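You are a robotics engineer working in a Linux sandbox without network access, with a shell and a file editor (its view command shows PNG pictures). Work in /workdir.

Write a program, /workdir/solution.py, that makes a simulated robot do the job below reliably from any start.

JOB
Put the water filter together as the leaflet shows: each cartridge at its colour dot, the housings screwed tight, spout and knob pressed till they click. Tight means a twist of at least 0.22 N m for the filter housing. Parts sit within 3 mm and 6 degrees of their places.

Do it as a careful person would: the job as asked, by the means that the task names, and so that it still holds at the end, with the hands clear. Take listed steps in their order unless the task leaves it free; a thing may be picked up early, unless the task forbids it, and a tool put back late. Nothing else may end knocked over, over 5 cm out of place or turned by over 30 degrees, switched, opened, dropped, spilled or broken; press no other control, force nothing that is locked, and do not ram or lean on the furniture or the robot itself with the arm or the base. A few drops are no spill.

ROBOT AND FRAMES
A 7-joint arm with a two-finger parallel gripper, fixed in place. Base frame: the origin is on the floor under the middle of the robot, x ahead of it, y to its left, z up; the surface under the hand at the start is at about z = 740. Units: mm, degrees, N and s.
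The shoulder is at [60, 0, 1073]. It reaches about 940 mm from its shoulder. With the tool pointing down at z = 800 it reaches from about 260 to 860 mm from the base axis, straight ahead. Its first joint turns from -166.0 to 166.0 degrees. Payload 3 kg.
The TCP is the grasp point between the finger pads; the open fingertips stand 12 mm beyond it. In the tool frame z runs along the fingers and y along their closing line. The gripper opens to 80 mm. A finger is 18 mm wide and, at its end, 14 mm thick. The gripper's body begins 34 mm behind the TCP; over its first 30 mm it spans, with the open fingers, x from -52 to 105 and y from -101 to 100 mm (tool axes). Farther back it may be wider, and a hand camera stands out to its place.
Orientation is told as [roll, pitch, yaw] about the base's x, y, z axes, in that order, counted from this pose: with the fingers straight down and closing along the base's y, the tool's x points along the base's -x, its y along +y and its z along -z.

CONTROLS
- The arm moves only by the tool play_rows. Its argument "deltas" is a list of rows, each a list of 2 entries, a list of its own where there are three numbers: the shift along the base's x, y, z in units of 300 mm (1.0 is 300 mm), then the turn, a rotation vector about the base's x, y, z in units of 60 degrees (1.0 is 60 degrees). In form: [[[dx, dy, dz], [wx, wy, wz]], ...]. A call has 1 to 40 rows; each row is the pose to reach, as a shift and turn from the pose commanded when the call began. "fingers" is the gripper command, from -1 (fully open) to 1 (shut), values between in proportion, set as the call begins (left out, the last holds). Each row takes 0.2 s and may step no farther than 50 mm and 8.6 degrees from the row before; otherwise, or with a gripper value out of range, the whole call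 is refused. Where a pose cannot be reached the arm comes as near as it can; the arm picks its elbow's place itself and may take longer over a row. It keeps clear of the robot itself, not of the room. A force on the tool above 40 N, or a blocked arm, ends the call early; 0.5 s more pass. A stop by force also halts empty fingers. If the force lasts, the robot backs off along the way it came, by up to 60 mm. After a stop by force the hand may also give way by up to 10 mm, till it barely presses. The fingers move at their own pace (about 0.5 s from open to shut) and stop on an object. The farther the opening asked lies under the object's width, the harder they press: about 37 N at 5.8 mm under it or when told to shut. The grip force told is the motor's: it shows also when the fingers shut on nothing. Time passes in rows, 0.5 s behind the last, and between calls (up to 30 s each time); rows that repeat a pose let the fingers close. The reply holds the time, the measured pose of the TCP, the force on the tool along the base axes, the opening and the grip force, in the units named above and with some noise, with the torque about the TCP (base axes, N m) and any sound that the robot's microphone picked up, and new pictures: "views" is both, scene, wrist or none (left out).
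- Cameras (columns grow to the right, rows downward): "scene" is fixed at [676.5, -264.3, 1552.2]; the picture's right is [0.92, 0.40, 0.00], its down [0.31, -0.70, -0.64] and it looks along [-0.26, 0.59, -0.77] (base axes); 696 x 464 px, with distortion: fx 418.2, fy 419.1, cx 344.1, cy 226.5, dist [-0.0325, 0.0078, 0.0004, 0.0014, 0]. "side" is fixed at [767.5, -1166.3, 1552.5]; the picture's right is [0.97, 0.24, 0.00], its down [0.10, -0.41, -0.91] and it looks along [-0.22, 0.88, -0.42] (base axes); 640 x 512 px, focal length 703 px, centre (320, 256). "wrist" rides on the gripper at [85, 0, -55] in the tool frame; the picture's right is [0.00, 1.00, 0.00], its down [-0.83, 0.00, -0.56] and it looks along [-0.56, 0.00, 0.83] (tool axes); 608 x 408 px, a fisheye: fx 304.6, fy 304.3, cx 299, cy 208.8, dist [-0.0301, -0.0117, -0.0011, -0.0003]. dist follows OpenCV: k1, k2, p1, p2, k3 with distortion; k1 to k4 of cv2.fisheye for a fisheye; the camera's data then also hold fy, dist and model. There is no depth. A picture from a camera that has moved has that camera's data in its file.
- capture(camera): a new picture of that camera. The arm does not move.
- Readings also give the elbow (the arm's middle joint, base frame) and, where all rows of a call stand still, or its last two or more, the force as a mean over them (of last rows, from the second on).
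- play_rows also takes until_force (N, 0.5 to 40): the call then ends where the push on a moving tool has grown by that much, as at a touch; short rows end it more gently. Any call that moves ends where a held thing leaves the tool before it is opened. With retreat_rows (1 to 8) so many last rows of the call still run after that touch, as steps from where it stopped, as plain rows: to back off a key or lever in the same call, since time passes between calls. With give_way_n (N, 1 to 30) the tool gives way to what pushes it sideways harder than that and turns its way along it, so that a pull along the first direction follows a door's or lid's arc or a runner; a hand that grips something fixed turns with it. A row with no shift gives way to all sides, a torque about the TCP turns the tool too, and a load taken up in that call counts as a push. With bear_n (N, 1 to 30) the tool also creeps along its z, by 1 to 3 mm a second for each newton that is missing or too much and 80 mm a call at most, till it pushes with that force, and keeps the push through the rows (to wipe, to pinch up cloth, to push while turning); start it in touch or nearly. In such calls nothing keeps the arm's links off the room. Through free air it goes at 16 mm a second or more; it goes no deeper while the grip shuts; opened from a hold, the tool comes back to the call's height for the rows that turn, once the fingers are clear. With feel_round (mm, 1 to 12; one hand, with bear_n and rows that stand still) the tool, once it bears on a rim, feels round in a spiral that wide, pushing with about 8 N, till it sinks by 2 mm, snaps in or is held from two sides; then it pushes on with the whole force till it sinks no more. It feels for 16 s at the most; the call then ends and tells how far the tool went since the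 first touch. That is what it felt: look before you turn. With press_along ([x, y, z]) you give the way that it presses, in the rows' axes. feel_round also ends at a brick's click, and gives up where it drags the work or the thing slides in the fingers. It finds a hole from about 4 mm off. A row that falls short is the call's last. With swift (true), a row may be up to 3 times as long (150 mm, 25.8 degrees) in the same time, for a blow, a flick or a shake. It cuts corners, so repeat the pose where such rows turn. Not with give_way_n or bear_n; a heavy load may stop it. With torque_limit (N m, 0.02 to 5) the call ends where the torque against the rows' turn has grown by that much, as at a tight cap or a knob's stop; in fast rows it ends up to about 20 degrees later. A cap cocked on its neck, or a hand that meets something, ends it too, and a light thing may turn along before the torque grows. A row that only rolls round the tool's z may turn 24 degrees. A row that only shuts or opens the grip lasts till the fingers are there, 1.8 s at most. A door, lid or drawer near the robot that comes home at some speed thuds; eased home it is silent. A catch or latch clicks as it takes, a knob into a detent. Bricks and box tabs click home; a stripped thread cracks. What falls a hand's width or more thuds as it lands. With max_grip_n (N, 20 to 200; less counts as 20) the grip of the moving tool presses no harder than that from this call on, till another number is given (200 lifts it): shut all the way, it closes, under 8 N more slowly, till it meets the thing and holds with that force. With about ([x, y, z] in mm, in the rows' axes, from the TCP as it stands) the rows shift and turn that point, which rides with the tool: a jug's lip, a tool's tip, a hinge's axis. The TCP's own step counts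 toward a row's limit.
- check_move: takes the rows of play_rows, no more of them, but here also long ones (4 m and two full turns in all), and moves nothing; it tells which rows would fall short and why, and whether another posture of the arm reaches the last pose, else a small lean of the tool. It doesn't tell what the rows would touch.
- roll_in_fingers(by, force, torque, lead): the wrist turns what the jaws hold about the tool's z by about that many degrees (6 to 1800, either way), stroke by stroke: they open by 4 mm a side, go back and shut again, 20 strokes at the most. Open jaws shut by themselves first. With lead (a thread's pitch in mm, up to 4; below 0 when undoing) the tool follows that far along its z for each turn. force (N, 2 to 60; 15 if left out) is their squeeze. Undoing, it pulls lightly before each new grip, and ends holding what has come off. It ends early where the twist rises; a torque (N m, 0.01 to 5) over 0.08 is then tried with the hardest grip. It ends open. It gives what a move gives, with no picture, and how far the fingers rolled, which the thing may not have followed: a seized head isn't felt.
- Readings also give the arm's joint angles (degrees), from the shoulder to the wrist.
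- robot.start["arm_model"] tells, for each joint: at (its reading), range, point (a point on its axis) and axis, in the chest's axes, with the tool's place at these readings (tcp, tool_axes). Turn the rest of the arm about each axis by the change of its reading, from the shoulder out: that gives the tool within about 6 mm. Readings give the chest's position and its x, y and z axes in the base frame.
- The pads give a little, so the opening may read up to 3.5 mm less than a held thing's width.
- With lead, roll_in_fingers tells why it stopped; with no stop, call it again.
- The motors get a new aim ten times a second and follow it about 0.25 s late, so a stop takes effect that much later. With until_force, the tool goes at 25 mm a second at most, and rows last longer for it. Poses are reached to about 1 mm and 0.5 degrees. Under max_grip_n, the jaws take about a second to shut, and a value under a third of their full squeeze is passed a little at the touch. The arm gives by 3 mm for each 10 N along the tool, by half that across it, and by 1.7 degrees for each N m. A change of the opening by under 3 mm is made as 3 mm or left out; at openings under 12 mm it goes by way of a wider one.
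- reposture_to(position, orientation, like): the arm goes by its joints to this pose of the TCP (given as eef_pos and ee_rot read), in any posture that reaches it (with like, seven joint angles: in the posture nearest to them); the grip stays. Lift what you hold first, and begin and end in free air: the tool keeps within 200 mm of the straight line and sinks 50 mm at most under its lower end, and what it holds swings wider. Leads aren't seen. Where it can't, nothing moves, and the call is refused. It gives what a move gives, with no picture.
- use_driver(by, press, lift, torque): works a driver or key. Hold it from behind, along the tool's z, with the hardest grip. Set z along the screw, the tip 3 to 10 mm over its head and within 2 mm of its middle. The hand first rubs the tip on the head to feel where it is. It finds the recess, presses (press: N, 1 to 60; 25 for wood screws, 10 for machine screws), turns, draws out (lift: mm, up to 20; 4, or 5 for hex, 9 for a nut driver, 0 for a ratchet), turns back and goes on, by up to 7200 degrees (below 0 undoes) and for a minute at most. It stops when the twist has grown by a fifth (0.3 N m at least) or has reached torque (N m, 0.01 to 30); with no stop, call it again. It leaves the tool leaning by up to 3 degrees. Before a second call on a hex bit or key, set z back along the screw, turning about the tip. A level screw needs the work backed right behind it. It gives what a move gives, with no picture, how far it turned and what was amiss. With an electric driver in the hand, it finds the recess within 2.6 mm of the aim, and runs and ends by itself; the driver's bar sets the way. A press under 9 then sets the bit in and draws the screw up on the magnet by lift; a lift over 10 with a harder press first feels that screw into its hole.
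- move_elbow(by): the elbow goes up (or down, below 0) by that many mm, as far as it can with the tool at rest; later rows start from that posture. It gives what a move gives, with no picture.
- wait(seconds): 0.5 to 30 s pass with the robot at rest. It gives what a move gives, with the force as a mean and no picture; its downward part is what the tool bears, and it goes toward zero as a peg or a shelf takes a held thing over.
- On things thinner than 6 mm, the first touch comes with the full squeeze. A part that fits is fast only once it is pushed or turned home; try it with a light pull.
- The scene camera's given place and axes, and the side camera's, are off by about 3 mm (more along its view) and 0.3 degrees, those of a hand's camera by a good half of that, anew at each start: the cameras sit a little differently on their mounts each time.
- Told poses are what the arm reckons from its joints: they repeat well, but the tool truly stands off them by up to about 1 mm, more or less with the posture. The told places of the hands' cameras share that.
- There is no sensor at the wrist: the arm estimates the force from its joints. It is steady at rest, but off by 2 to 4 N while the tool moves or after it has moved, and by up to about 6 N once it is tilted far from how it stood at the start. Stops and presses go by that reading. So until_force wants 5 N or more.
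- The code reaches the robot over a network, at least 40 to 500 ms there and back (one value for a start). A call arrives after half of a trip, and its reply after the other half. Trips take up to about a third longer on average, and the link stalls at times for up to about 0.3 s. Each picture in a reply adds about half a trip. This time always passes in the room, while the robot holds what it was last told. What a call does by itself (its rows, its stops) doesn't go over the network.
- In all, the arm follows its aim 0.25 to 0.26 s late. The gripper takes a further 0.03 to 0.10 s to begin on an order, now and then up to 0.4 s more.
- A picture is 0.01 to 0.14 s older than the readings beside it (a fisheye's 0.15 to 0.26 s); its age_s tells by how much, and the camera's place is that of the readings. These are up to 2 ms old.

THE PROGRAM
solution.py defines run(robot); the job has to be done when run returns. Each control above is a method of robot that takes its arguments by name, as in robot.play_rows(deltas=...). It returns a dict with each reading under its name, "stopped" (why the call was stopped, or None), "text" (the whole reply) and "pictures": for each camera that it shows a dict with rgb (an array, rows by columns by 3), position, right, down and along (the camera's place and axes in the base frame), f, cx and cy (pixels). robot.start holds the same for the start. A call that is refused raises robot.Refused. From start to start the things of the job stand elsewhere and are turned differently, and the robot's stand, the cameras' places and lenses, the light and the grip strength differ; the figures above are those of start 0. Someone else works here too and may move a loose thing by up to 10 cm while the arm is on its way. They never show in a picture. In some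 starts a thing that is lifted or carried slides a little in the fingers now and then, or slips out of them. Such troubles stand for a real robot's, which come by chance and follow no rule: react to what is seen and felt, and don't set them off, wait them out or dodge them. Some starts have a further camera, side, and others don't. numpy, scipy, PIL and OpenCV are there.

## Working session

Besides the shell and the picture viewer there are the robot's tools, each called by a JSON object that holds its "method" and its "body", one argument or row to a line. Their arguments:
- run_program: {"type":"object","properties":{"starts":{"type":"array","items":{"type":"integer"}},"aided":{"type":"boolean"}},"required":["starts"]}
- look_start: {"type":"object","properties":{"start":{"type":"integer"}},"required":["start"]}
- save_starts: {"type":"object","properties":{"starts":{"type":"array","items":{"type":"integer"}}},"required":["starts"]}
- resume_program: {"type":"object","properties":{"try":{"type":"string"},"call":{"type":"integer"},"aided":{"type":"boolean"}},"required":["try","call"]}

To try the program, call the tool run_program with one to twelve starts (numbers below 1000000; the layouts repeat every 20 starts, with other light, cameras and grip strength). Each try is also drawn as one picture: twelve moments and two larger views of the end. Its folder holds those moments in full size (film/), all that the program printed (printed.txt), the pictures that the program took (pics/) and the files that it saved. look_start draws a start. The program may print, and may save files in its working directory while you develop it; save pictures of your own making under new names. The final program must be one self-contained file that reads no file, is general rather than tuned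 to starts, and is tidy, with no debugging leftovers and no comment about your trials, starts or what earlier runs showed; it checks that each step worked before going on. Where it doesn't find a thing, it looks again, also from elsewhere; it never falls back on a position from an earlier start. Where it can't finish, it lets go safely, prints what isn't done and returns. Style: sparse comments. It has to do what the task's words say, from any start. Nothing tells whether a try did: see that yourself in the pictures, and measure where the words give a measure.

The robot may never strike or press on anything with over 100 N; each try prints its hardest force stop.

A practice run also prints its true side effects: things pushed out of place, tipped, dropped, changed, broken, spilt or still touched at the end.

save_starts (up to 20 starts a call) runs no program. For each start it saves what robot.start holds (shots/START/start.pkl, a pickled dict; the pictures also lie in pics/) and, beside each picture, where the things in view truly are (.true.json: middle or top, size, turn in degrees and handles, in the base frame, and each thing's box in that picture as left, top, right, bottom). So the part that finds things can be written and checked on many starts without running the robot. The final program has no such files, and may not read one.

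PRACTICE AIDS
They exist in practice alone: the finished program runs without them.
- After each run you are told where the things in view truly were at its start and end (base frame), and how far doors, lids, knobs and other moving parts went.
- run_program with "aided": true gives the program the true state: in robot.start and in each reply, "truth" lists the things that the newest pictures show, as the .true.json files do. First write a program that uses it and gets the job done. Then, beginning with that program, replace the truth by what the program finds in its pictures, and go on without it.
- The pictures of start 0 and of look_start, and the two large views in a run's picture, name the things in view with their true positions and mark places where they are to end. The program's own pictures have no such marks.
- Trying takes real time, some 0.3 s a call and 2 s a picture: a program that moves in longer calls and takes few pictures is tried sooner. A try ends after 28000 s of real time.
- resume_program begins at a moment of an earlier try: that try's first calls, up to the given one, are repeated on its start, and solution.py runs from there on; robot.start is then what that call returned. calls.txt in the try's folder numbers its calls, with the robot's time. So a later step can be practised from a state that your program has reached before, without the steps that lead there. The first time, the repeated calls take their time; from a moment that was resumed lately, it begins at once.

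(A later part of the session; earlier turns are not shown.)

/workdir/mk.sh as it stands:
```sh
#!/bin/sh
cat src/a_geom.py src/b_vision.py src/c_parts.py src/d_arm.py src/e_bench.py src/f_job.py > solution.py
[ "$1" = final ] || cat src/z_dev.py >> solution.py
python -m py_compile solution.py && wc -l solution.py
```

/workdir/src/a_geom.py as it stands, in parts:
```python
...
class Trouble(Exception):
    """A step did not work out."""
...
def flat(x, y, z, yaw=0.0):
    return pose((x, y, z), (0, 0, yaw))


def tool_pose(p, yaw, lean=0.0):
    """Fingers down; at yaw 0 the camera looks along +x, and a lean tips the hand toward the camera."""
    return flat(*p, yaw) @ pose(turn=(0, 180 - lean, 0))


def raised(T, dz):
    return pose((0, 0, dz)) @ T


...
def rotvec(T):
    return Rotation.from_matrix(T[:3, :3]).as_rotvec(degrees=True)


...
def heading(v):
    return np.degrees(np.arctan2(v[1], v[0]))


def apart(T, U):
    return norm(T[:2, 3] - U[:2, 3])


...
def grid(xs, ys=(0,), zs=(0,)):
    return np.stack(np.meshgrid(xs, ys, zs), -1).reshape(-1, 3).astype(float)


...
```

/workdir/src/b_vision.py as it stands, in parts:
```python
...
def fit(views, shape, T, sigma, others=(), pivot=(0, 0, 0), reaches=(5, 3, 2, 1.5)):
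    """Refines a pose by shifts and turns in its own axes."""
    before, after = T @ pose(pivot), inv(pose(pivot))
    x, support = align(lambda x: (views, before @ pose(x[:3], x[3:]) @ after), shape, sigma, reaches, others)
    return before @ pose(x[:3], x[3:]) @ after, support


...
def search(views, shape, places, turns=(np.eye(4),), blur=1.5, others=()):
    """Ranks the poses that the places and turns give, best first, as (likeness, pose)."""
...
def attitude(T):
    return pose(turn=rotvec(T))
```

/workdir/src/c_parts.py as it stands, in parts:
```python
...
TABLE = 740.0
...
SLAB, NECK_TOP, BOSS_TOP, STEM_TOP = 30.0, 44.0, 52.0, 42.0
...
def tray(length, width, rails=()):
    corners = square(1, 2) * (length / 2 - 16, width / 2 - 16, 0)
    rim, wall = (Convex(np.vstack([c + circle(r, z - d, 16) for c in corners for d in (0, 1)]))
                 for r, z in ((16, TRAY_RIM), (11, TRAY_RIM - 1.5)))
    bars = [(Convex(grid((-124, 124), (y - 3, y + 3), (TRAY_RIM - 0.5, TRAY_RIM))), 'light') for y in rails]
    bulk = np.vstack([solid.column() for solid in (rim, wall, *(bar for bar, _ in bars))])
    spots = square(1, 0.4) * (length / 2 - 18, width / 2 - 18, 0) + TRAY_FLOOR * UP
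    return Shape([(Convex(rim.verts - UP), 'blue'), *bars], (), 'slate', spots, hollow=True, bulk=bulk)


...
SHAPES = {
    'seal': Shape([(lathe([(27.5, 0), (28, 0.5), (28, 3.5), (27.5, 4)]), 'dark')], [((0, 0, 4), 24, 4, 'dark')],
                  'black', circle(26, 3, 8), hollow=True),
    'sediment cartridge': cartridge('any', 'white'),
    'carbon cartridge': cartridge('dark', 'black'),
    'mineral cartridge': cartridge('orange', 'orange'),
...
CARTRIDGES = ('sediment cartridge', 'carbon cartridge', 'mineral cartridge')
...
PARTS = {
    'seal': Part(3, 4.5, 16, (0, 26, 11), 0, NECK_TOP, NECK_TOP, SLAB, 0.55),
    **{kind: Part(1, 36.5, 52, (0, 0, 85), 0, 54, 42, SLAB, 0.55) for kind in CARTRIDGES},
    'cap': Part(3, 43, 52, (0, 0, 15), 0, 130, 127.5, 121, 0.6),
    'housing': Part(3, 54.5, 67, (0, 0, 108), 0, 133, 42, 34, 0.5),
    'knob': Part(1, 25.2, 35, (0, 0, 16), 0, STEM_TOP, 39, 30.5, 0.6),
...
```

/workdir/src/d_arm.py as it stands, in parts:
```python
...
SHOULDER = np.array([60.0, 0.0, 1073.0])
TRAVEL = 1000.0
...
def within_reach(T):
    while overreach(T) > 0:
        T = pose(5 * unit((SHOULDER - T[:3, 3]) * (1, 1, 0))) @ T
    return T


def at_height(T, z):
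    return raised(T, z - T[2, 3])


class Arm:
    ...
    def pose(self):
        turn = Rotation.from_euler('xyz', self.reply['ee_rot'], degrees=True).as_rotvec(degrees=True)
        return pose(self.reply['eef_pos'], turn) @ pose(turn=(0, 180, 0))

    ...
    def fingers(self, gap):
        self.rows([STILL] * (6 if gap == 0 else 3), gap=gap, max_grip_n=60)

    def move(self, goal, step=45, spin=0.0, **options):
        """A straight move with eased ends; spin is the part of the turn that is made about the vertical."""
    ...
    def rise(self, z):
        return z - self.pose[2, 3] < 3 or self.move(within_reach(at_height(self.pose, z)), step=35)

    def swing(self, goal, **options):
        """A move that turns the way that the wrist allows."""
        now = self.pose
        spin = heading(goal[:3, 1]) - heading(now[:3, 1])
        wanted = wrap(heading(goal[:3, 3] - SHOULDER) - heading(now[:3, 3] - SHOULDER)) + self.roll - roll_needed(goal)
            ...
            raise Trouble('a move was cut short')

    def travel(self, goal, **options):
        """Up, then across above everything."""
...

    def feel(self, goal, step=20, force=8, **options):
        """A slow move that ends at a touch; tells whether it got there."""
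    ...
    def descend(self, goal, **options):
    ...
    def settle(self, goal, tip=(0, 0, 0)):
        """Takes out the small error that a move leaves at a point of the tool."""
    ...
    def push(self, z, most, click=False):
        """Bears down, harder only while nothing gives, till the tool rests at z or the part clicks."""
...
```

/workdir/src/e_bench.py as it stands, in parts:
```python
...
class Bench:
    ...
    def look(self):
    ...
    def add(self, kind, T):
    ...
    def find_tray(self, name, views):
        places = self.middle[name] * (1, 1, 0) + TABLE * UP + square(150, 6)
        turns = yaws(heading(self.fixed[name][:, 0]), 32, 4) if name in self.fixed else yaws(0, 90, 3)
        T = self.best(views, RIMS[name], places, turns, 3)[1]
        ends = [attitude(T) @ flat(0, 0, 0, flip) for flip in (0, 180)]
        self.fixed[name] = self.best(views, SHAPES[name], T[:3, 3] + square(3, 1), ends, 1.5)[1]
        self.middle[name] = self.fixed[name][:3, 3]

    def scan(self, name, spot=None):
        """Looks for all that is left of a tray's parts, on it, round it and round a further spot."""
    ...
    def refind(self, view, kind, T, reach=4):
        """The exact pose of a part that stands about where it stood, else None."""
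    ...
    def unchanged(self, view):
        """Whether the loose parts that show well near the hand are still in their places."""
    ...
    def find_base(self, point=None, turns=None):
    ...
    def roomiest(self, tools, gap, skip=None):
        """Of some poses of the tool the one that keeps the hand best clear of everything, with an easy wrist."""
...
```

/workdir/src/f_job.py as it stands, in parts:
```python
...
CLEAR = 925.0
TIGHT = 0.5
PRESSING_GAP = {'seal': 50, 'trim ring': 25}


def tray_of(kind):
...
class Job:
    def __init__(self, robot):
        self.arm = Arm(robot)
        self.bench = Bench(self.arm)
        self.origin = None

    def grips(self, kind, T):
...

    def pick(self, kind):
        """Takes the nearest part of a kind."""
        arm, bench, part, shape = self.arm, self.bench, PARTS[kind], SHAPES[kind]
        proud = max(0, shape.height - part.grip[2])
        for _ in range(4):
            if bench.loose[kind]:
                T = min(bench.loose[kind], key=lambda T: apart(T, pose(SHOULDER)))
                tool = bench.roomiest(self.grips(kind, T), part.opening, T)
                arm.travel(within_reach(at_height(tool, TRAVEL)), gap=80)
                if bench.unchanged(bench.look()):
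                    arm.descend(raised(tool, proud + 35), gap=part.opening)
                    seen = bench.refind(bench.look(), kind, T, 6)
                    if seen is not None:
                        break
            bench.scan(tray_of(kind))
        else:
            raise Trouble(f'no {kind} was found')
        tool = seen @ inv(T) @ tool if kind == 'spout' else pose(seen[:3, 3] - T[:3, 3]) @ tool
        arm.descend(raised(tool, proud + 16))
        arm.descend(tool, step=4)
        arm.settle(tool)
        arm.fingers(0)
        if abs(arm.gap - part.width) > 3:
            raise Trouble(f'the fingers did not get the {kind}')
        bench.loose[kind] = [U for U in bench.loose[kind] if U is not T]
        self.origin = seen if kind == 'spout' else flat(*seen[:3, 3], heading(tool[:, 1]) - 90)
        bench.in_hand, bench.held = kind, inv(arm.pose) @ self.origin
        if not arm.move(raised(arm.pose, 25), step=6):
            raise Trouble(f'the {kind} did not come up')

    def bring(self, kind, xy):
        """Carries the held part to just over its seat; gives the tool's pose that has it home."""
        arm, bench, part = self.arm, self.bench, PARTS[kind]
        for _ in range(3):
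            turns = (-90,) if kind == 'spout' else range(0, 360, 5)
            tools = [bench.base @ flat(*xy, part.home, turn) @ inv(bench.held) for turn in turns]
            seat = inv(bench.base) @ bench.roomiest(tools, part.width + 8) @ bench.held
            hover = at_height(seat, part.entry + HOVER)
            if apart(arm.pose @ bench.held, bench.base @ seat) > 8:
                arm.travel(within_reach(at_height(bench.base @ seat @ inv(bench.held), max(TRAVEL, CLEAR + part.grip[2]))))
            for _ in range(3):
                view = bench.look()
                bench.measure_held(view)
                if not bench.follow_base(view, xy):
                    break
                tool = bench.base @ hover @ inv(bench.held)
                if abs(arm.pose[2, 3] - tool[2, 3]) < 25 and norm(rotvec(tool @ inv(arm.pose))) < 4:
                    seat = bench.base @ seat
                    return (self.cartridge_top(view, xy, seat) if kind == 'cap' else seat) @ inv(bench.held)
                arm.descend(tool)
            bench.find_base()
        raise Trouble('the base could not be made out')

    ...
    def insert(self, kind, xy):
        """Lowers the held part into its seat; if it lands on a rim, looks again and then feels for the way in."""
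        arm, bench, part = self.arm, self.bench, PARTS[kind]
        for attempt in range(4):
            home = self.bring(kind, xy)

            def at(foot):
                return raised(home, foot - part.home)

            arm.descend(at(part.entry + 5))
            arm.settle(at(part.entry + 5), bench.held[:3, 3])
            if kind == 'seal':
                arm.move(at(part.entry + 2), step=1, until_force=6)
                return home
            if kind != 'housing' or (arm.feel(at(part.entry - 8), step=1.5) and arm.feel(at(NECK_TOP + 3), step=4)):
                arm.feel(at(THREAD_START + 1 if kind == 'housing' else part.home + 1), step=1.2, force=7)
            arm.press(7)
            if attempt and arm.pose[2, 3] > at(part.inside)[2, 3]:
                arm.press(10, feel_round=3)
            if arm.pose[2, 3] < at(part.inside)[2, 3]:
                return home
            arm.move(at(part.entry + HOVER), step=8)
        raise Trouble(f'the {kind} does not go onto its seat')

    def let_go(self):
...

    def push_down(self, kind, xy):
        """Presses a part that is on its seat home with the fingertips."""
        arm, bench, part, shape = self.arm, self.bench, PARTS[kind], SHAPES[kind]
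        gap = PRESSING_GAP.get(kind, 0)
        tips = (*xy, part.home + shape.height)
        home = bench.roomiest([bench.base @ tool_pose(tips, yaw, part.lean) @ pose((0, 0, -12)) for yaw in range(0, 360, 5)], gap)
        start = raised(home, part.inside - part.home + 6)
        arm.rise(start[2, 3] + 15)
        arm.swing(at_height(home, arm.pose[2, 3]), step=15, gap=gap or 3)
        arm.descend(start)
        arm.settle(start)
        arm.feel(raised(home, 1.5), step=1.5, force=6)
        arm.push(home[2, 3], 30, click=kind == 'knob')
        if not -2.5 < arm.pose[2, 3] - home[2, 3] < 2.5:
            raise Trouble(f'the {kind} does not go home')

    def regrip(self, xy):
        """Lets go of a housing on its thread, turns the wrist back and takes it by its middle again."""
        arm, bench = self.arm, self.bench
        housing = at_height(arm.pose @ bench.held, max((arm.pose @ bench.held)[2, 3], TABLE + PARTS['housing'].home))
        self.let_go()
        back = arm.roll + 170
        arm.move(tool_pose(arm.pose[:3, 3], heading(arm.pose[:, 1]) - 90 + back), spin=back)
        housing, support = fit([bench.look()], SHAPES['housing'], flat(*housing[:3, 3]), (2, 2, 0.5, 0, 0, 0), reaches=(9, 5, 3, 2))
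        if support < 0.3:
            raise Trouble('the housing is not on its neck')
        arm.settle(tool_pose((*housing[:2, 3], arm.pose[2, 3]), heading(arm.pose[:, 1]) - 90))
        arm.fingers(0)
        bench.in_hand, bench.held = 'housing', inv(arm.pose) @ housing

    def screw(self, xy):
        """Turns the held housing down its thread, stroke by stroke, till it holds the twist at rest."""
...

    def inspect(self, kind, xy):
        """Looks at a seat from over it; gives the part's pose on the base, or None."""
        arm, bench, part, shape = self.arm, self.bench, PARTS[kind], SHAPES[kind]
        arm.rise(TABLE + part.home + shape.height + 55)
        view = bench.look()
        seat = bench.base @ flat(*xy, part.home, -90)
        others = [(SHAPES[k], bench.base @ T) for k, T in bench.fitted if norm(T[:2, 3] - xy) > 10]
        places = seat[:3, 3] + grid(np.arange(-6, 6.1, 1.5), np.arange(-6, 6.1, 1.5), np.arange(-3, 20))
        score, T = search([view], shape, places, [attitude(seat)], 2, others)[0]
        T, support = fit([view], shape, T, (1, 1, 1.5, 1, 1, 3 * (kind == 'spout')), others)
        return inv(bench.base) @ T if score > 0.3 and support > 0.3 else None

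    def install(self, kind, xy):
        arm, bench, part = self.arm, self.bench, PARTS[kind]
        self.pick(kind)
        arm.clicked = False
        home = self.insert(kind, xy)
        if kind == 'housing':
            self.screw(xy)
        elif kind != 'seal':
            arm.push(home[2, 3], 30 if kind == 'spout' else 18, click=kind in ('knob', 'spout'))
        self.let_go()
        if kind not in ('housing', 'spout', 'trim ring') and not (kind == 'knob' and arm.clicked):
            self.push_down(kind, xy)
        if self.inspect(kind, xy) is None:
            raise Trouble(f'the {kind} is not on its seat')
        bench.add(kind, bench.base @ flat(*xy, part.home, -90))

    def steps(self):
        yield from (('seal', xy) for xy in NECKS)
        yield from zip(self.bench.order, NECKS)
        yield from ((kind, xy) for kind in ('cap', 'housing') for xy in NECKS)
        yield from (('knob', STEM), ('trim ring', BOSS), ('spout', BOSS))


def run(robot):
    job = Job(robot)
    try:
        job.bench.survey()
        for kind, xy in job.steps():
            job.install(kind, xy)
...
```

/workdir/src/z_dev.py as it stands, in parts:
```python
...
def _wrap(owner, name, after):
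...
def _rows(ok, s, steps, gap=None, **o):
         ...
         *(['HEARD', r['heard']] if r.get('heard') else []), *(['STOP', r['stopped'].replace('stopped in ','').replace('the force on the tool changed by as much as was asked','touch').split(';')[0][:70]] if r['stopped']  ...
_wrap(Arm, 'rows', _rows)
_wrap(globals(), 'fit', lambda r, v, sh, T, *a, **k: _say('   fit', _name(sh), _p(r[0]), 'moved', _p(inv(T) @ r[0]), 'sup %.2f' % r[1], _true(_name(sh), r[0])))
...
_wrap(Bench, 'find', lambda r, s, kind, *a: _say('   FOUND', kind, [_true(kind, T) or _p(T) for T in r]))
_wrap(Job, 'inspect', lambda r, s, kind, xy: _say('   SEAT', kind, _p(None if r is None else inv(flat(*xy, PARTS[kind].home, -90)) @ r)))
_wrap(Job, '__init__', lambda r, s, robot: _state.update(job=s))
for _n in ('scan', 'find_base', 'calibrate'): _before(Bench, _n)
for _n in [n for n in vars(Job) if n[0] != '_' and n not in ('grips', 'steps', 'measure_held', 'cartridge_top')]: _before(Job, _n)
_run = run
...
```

```bash
cd /workdir; sed -i 's/spots = square(1, 0.4) \*/spots = square(1, 2 \/ 3) */' src/c_parts.py; sed -i 's/TABLE \* UP + square(150, 6)/TABLE * UP + square(120, 6)/' src/e_bench.py; python - <<'E'
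p='/workdir/src/f_job.py';s=open(p).read()
a=s.index('    def pick');b=s.index('    def bring')
s=s[:a]+'''    def take(self, kind, T):
        """Grips a part where it stands; tells whether it was still there."""
        arm, bench, part, shape = self.arm, self.bench, PARTS[kind], SHAPES[kind]
        proud = max(0, shape.height - part.grip[2])
        tool = bench.roomiest(self.grips(kind, T), part.opening, T)
        arm.travel(within_reach(at_height(tool, max(TRAVEL, tool[2, 3] + proud + 80))), gap=80)
        if not bench.unchanged(bench.look()):
            return False
        arm.descend(raised(tool, proud + 35), gap=part.opening)
        seen = bench.refind(bench.look(), kind, T, 6)
        if seen is None:
            return False
        tool = seen @ inv(T) @ tool if kind == 'spout' else pose(seen[:3, 3] - T[:3, 3]) @ tool
        arm.descend(raised(tool, proud + 16))
        arm.descend(tool, step=4)
        arm.settle(tool)
        arm.fingers(0)
        if abs(arm.gap - part.width) > 3:
            arm.fingers(part.opening)
            raise Trouble(f'the fingers did not get the {kind}')
        bench.loose[kind] = [U for U in bench.loose[kind] if U is not T]
        self.origin = seen if kind == 'spout' else flat(*seen[:3, 3], heading(tool[:, 1]) - 90)
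        bench.in_hand, bench.held = kind, inv(arm.pose) @ self.origin
        return True

    def pick(self, kind):
        """Lifts the nearest part of a kind."""
        arm, bench = self.arm, self.bench
        for _ in range(4):
            if bench.loose[kind] and self.take(kind, min(bench.loose[kind], key=lambda T: apart(T, pose(SHOULDER)))):
                if not arm.move(raised(arm.pose, 25), step=6):
                    raise Trouble(f'the {kind} did not come up')
                return
            bench.scan(tray_of(kind), self.lost)
        raise Trouble(f'no {kind} was found')

'''+s[b:]
s=s.replace("        self.origin = None\n","        self.origin, self.lost = None, None\n")
a=s.index('    def push_down');b=s.index('    def regrip')
s=s[:a]+'''    def push_down(self, kind, xy, gap, foot, across=None):
        """Presses a part on its seat with the fingertips till its foot is at a height; tells whether it got there."""
        arm, bench, part = self.arm, self.bench, PARTS[kind]
        tips = (*xy, foot + SHAPES[kind].height)
        turns = range(0, 360, 5) if across is None else [across + flip + d for flip in (0, 180) for d in range(-20, 21, 5)]
        home = bench.roomiest([bench.base @ tool_pose(tips, yaw, part.lean) @ pose((0, 0, -12)) for yaw in turns], gap)
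        start = raised(home, part.inside - foot + 7)
        arm.rise(start[2, 3] + 12)
        arm.swing(at_height(home, arm.pose[2, 3]), step=15, gap=gap)
        arm.descend(start)
        arm.settle(start)
        arm.move(raised(home, 2), step=1.5, until_force=6)
        arm.push(home[2, 3], 30, click=kind == 'knob')
        return abs(arm.pose[2, 3] - home[2, 3]) < 2.2

    def seat_seal(self, xy):
        """First flush with the neck's rim, which centres it, then down the neck; crosswise if it hangs."""
        for across in (90, 0, 45, 135):
            self.push_down('seal', xy, 38, NECK_TOP - SHAPES['seal'].height, across)
            self.push_down('seal', xy, 50, SLAB, across)
            if self.is_home('seal', xy):
                return
        raise Trouble('the seal does not go down its neck')

'''+s[b:]
a=s.index('    def inspect');b=s.index('    def steps')
s=s[:a]+'''    def inspect(self, kind, xy):
        """Looks at a seat from over it; gives the pose of the part that is on it, or None."""
        arm, bench, part, shape = self.arm, self.bench, PARTS[kind], SHAPES[kind]
        seat = bench.base @ flat(*xy, part.home, -90)
        height = TABLE + part.home + shape.height + 55
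        if apart(arm.pose, seat) > 10:
            tool = bench.roomiest([bench.base @ tool_pose((*xy, height - TABLE), yaw, part.lean) for yaw in range(0, 360, 5)], 80)
            arm.travel(within_reach(at_height(tool, TRAVEL)), gap=80)
            arm.descend(tool)
        arm.rise(height)
        view = bench.look()
        others = [(SHAPES[k], bench.base @ T) for k, T in bench.fitted if norm(T[:2, 3] - xy) > 10]
        places = seat[:3, 3] + grid(np.arange(-6, 6.1, 1.5), np.arange(-6, 6.1, 1.5), np.arange(-3, 20))
        score, T = search([view], shape, places, [attitude(seat)], 2, others)[0]
        T, support = fit([view], shape, T, (1, 1, 1.5, 1, 1, 3 * (kind == 'spout')), others)
        return T if score > 0.3 and support > 0.3 else None

    def is_home(self, kind, xy):
        T = self.inspect(kind, xy)
        if T is None:
            return False
        off = inv(self.bench.base @ flat(*xy, PARTS[kind].home, -90)) @ T
        return off[2, 3] < 2.7 and norm(rotvec(off)) < 4.5

    def fasten(self, kind, xy):
        """Takes a part that is on its seat, in the hand or not, all the way home."""
        arm, bench, part = self.arm, self.bench, PARTS[kind]
        arm.clicked = False
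        if bench.in_hand:
            if kind == 'housing':
                self.screw(xy)
            elif kind != 'seal':
                rest = (arm.pose @ bench.held)[2, 3] - TABLE - part.home
                arm.push(arm.pose[2, 3] - rest, 30 if kind == 'spout' else 18, click=kind in ('knob', 'spout'))
            self.let_go()
        if kind == 'seal':
            return self.seat_seal(xy)
        if kind in ('cap', *CARTRIDGES) or (kind == 'knob' and not arm.clicked):
            if not self.push_down(kind, xy, 3, part.home):
                raise Trouble(f'the {kind} does not go home')
        if not self.is_home(kind, xy):
            raise Trouble(f'the {kind} is not home on its seat')

    def put_back(self):
        """Sets the held part down where it came from."""
        arm, tool = self.arm, self.origin @ inv(self.bench.held)
        arm.travel(within_reach(at_height(tool, max(TRAVEL, CLEAR + PARTS[self.bench.in_hand].grip[2]))))
        arm.feel(raised(tool, 25)) and arm.feel(tool, step=2, force=6)
        self.let_go()

    def install(self, kind, xy):
        arm, bench = self.arm, self.bench
        seated = None
        for attempt in range(6):
            try:
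                if attempt:
                    if bench.in_hand and arm.gap > PARTS[kind].width / 2:
                        self.put_back()
                    bench.in_hand = None
                    bench.find_base()
                    seated = self.inspect(kind, xy)
                    if seated is None:
                        bench.scan(tray_of(kind), self.lost)
                if seated is None:
                    self.pick(kind)
                    self.insert(kind, xy)
                elif kind in ('housing', 'spout'):
                    self.take(kind, seated)
                self.fasten(kind, xy)
                return bench.add(kind, bench.base @ flat(*xy, PARTS[kind].home, -90))
            except Trouble as trouble:
                print(f'Trying the {kind} again: {trouble}.')
                self.lost = arm.pose[:3, 3]
        raise Trouble(f'the {kind} could not be fitted')

'''+s[b:]
s=s.replace("PRESSING_GAP = {'seal': 50, 'trim ring': 25}\n","")
s=s.replace('''                arm.move(at(part.entry + 2), step=1, until_force=6)
                return home''','''                arm.move(at(part.entry + 2), step=1, until_force=6)
                return''').replace('''            if arm.pose[2, 3] < at(part.inside)[2, 3]:
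                return home''','''            if arm.pose[2, 3] < at(part.inside)[2, 3]:
                return''')
open(p,'w').write(s)
p='/workdir/src/z_dev.py';s=open(p).read()
s=s.replace("inv(flat(*xy, PARTS[kind].home, -90)) @ r","inv(s.bench.base @ flat(*xy, PARTS[kind].home, -90)) @ r")
s=s.replace("_wrap(Arm, 'rows', _rows)","""_rows0 = Arm.rows
def _rows1(s, steps, gap=None, **o):
    try: return _rows0(s, steps, gap, **o)
    finally: _rows(None, s, steps, gap, **o)
Arm.rows = _rows1""")
s=s.replace("'measure_held', 'cartridge_top'","'is_home', 'cartridge_top'")
open(p,'w').write(s)
E
./mk.sh
```

```text
1150 solution.py
```

{"method": "run_program", "body": {
  "starts": [11,17],
  "aided": true
}}

```text
start 11: the program ran to its end; ended at 1529 s after 741 calls; force stops 0; side effects: none; picture: runs/025_start11/film.png
truly, at the start (base frame, mm): water filter base middle [527.0, 337.0, 767.0], turned -42.0 degrees; housing seal middle [272.0, 460.0, 754.0], turned 43.0 degrees; sediment cartridge middle [320.0, 677.0, 794.0], turned 43.0 degrees; cartridge cap middle [260.0, 540.0, 750.0], turned 43.0 degrees; housing seal middle [339.0, 523.0, 754.0], turned 43.0 degrees; carbon cartridge middle [186.0, 551.0, 794.0], turned 43.0 degrees; cartridge cap middle [327.0, 603.0, 750.0], turned 43.0 degrees; housing seal middle [406.0, 586.0, 754.0], turned 43.0 degrees; mineral cartridge middle [253.0, 614.0, 794.0], turned 43.0 degrees; cartridge cap middle [377.0, 650.0, 750.0], turned 43.0 degrees; spout trim ring middle [689.0, 4.0, 750.0], turned 45.0 degrees; filter housing middle [633.0, 78.0, 805.0], turned 45.0 degrees; filter housing middle [698.0, 144.0, 805.0], turned 45.0 degrees; filter housing middle [763.0, 209.0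, 805.0], turned 45.0 degrees; swivel spout middle [825.0, 132.0, 828.0], turned -45.0 degrees; valve knob middle [735.0, 49.0, 753.0], turned 45.0 degrees
truly, at the end (base frame, mm): water filter base middle [529.0, 336.0, 767.0], turned -42.0 degrees; housing seal middle [430.0, 413.0, 772.0], turned -17.0 degrees; sediment cartridge middle [431.0, 414.0, 820.0], turned 6.0 degrees; cartridge cap middle [431.0, 413.0, 867.0], turned -29.0 degrees; housing seal middle [498.0, 353.0, 772.0], turned -66.0 degrees; carbon cartridge middle [498.0, 354.0, 820.0], turned -29.0 degrees; cartridge cap middle [498.0, 353.0, 867.0], turned -7.0 degrees; housing seal middle [565.0, 294.0, 772.0], turned -65.0 degrees; mineral cartridge middle [565.0, 294.0, 820.0], turned -24.0 degrees; cartridge cap middle [566.0, 293.0, 867.0], turned 37.0 degrees; spout trim ring middle [637.0, 255.0, 776.0], turned -152.0 degrees; filter housing middle [430.0, 413.0, 835.0], turned 73.0 degrees; filter housing middle [497.0, 353.0, 835.0], turned 34.0 degrees; filter housing middle [565.0, 293.0, 835.0], turned 59.0 degrees; swivel spout middle [622.0, 237.0, 858.0], turned -42.0 degrees; valve knob middle [612.0, 215.0, 780.0], turned 148.0 degrees
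The water filter is put together.
cpu 46 looks 100

start 17: the program ran to its end; ended at 1554 s after 734 calls; force stops 3, the hardest at 40 N; side effects: none; picture: runs/025_start17/film.png
truly, at the start (base frame, mm): water filter base middle [423.0, -31.0, 767.0], turned -78.0 degrees; housing seal middle [306.0, 264.0, 754.0], turned -6.0 degrees; sediment cartridge middle [501.0, 370.0, 794.0], turned -6.0 degrees; cartridge cap middle [358.0, 325.0, 750.0], turned -6.0 degrees; housing seal middle [397.0, 255.0, 754.0], turned -6.0 degrees; carbon cartridge middle [318.0, 388.0, 794.0], turned -6.0 degrees; cartridge cap middle [450.0, 316.0, 750.0], turned -6.0 degrees; housing seal middle [489.0, 245.0, 754.0], turned -6.0 degrees; mineral cartridge middle [410.0, 379.0, 794.0], turned -6.0 degrees; cartridge cap middle [518.0, 309.0, 750.0], turned -6.0 degrees; spout trim ring middle [290.0, -385.0, 750.0], turned 0.0 degrees; filter housing middle [303.0, -292.0, 805.0], turned 0.0 degrees; filter housing middle [395.0, -292.0, 805.0], turned 0.0 degrees; filter housing middle [487.0, -292.0, 805.0], turned 0.0 degrees; swivel spout middle [476.0, -390.0, 828.0], turned -90.0 degrees; valve knob middle [355.0, -385.0, 753.0], turned 0.0 degrees
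truly, at the end (base frame, mm): water filter base middle [421.0, -31.0, 767.0], turned -78.0 degrees; housing seal middle [389.0, 90.0, 772.0], turned -51.0 degrees; sediment cartridge middle [389.0, 90.0, 820.0], turned -25.0 degrees; cartridge cap middle [389.0, 89.0, 867.0], turned -69.0 degrees; housing seal middle [407.0, 1.0, 772.0], turned -112.0 degrees; carbon cartridge middle [407.0, 1.0, 820.0], turned -75.0 degrees; cartridge cap middle [408.0, 1.0, 867.0], turned -49.0 degrees; housing seal middle [426.0, -87.0, 772.0], turned -125.0 degrees; mineral cartridge middle [426.0, -87.0, 820.0], turned -84.0 degrees; cartridge cap middle [426.0, -86.0, 867.0], turned -21.0 degrees; spout trim ring middle [462.0, -161.0, 776.0], turned 165.0 degrees; filter housing middle [388.0, 90.0, 835.0], turned 54.0 degrees; filter housing middle [406.0, 1.0, 835.0], turned -3.0 degrees; filter housing middle [425.0, -87.0, 835.0], turned 7.0 degrees; swivel spout middle [476.0, -390.0, 828.0], turned -90.0 degrees; valve knob middle [417.0, -178.0, 780.0], turned 112.0 degrees
Trying the cap again: the cap does not go home.
Trying the trim ring again: the trim ring is not home on its seat.
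Trying the trim ring again: the trim ring is not home on its seat.
Trying the trim ring again: the trim ring is not home on its seat.
Trying the trim ring again: the trim ring is not home on its seat.
Trying the trim ring again: the trim ring is not home on its seat.
Trying the trim ring again: the trim ring is not home on its seat.
Not finished: the trim ring could not be fitted
cpu 68 looks 112
```

```bash
cd /workdir; grep 'SEAT\|!!\|limit' runs/025_start11/trace.txt | cut -c1-150; echo; grep 'SEAT\|!!\|limit' runs/025_start17/trace.txt | cut -c1-200; grep -n 'LOOK' runs/025_start17/trace.txt | tail -22 | awk '{printf "%s ", $3}'
```

```text
   SEAT seal [1.9 -1.5 9.6|0.8 -1.1 0]
   SEAT seal [-0.3 -1.0 0.6|0.4 0.7 -0]
   SEAT seal [-0.4 0.8 0.8|1.0 0.2 -0]
   SEAT seal [-1.4 0.6 0.3|1.3 -0.0 0]
   SEAT sediment cartridge [-1.7 0.2 -0.2|0.2 -0.2 0]
   SEAT carbon cartridge [-2.0 0.1 -0.3|0.7 -0.2 0]
   SEAT mineral cartridge [-0.9 -0.0 -0.2|0.4 -0.2 0]
   SEAT cap [-1.6 -0.1 0.8|0.3 -0.0 0]
   SEAT cap [0.5 -0.9 1.4|0.9 -0.1 0]
   SEAT cap [-0.3 0.1 1.2|0.3 -0.4 0]
   SEAT housing [0.4 0.4 -0.8|-0.6 -0.4 -0]
   SEAT housing [0.9 0.9 0.9|0.1 0.2 -0]
   SEAT housing [0.6 -0.5 0.7|-0.1 0.2 0]
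   SEAT knob [-0.0 -0.7 -2.3|-0.2 0.2 0]
   SEAT trim ring [-1.3 -3.4 -1.4|-0.0 0.3 0]
   SEAT spout [-2.8 0.6 -3.3|-0.3 -0.1 -2]

59 149.1 7 {'bear_': 6}  [388.4, 90.3, 796.8] [-0.1, 0.0, 17.1] F [-1.0, 0.1, -0.2] M 0.02 gap 37.4 0.1 j7 21.9 STOP row 6: the force on the tool passed its limit at 40 N (the readings ar
   SEAT seal [-0.9 -0.7 0.6|0.8 -0.0 0]
   SEAT seal [-0.1 1.1 0.7|0.8 0.3 -0]
158 337.5 7 {'bear_': 14}  [425.6, -86.4, 796.4] [-0.1, -0.3, -8.1] F [-0.2, 0.2, 0.6] M 0.05 gap 37.6 0.1 j7 -41.8 STOP row 3: the force on the tool passed its limit at 40 N (the readings ar
   SEAT seal [-1.0 0.8 -0.2|1.3 -0.0 0]
   SEAT sediment cartridge [-1.1 0.2 -1.3|0.1 0.1 -0]
   SEAT carbon cartridge [-0.9 0.4 -0.4|0.6 0.0 -0]
   SEAT mineral cartridge [-1.1 0.2 -0.4|0.1 0.0 -0]
!! trouble in fasten the cap does not go home
   SEAT cap [-0.3 0.3 0.9|0.3 0.1 -0]
   SEAT cap [-0.7 0.4 0.9|0.5 -0.1 0]
   SEAT cap [0.6 -1.0 1.1|0.8 0.1 -0]
   SEAT cap [-1.0 -0.3 0.5|0.9 -0.3 0]
   SEAT housing [1.5 -0.4 -1.3|-0.7 -0.7 -0]
   SEAT housing [0.1 0.0 0.2|-0.2 0.3 0]
624 1270.2 5   [425.3, -86.8, 883.8] [0.2, -0.2, 17.5] F [0.7, -0.2, 1.7] M 0.29 gap 54.2 31.0 j7 -29.4 STOP row 3: the force on the tool passed its limit at 40 N (the readings ar
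   SEAT housing [0.2 0.0 0.7|0.4 0.1 -0]
   SEAT knob [-0.1 -0.1 -1.4|-0.3 0.4 0]
   SEAT trim ring [-5.4 3.0 5.2|-0.3 0.4 0]
!! trouble in fasten the trim ring is not home on its seat
   SEAT trim ring [-3.2 5.5 5.6|-0.1 0.5 0]
   SEAT trim ring [-3.3 5.3 4.8|0.2 0.5 -0]
!! trouble in fasten the trim ring is not home on its seat
   SEAT trim ring [-3.8 5.4 5.6|-0.1 0.5 0]
   SEAT trim ring [-3.7 5.5 5.5|-0.0 0.5 0]
!! trouble in fasten the trim ring is not home on its seat
   SEAT trim ring [0.0 6.5 6.6|0.1 0.3 -0]
   SEAT trim ring [0.1 6.5 6.5|0.0 0.3 -0]
!! trouble in fasten the trim ring is not home on its seat
   SEAT trim ring [-3.6 7.2 7.5|0.0 0.3 -0]
   SEAT trim ring [-3.7 7.1 7.2|0.3 0.2 -0]
!! trouble in fasten the trim ring is not home on its seat
   SEAT trim ring [-3.7 7.0 7.0|0.1 0.4 -0]
   SEAT trim ring [-3.7 7.2 7.5|-0.0 0.6 0]
!! trouble in fasten the trim ring is not home on its seat
!! trouble in install the trim ring could not be fitted
90 91 92 93 94 95 96 97 98 99 100 101 102 103 104 105 106 107 108 109 110 111 
```

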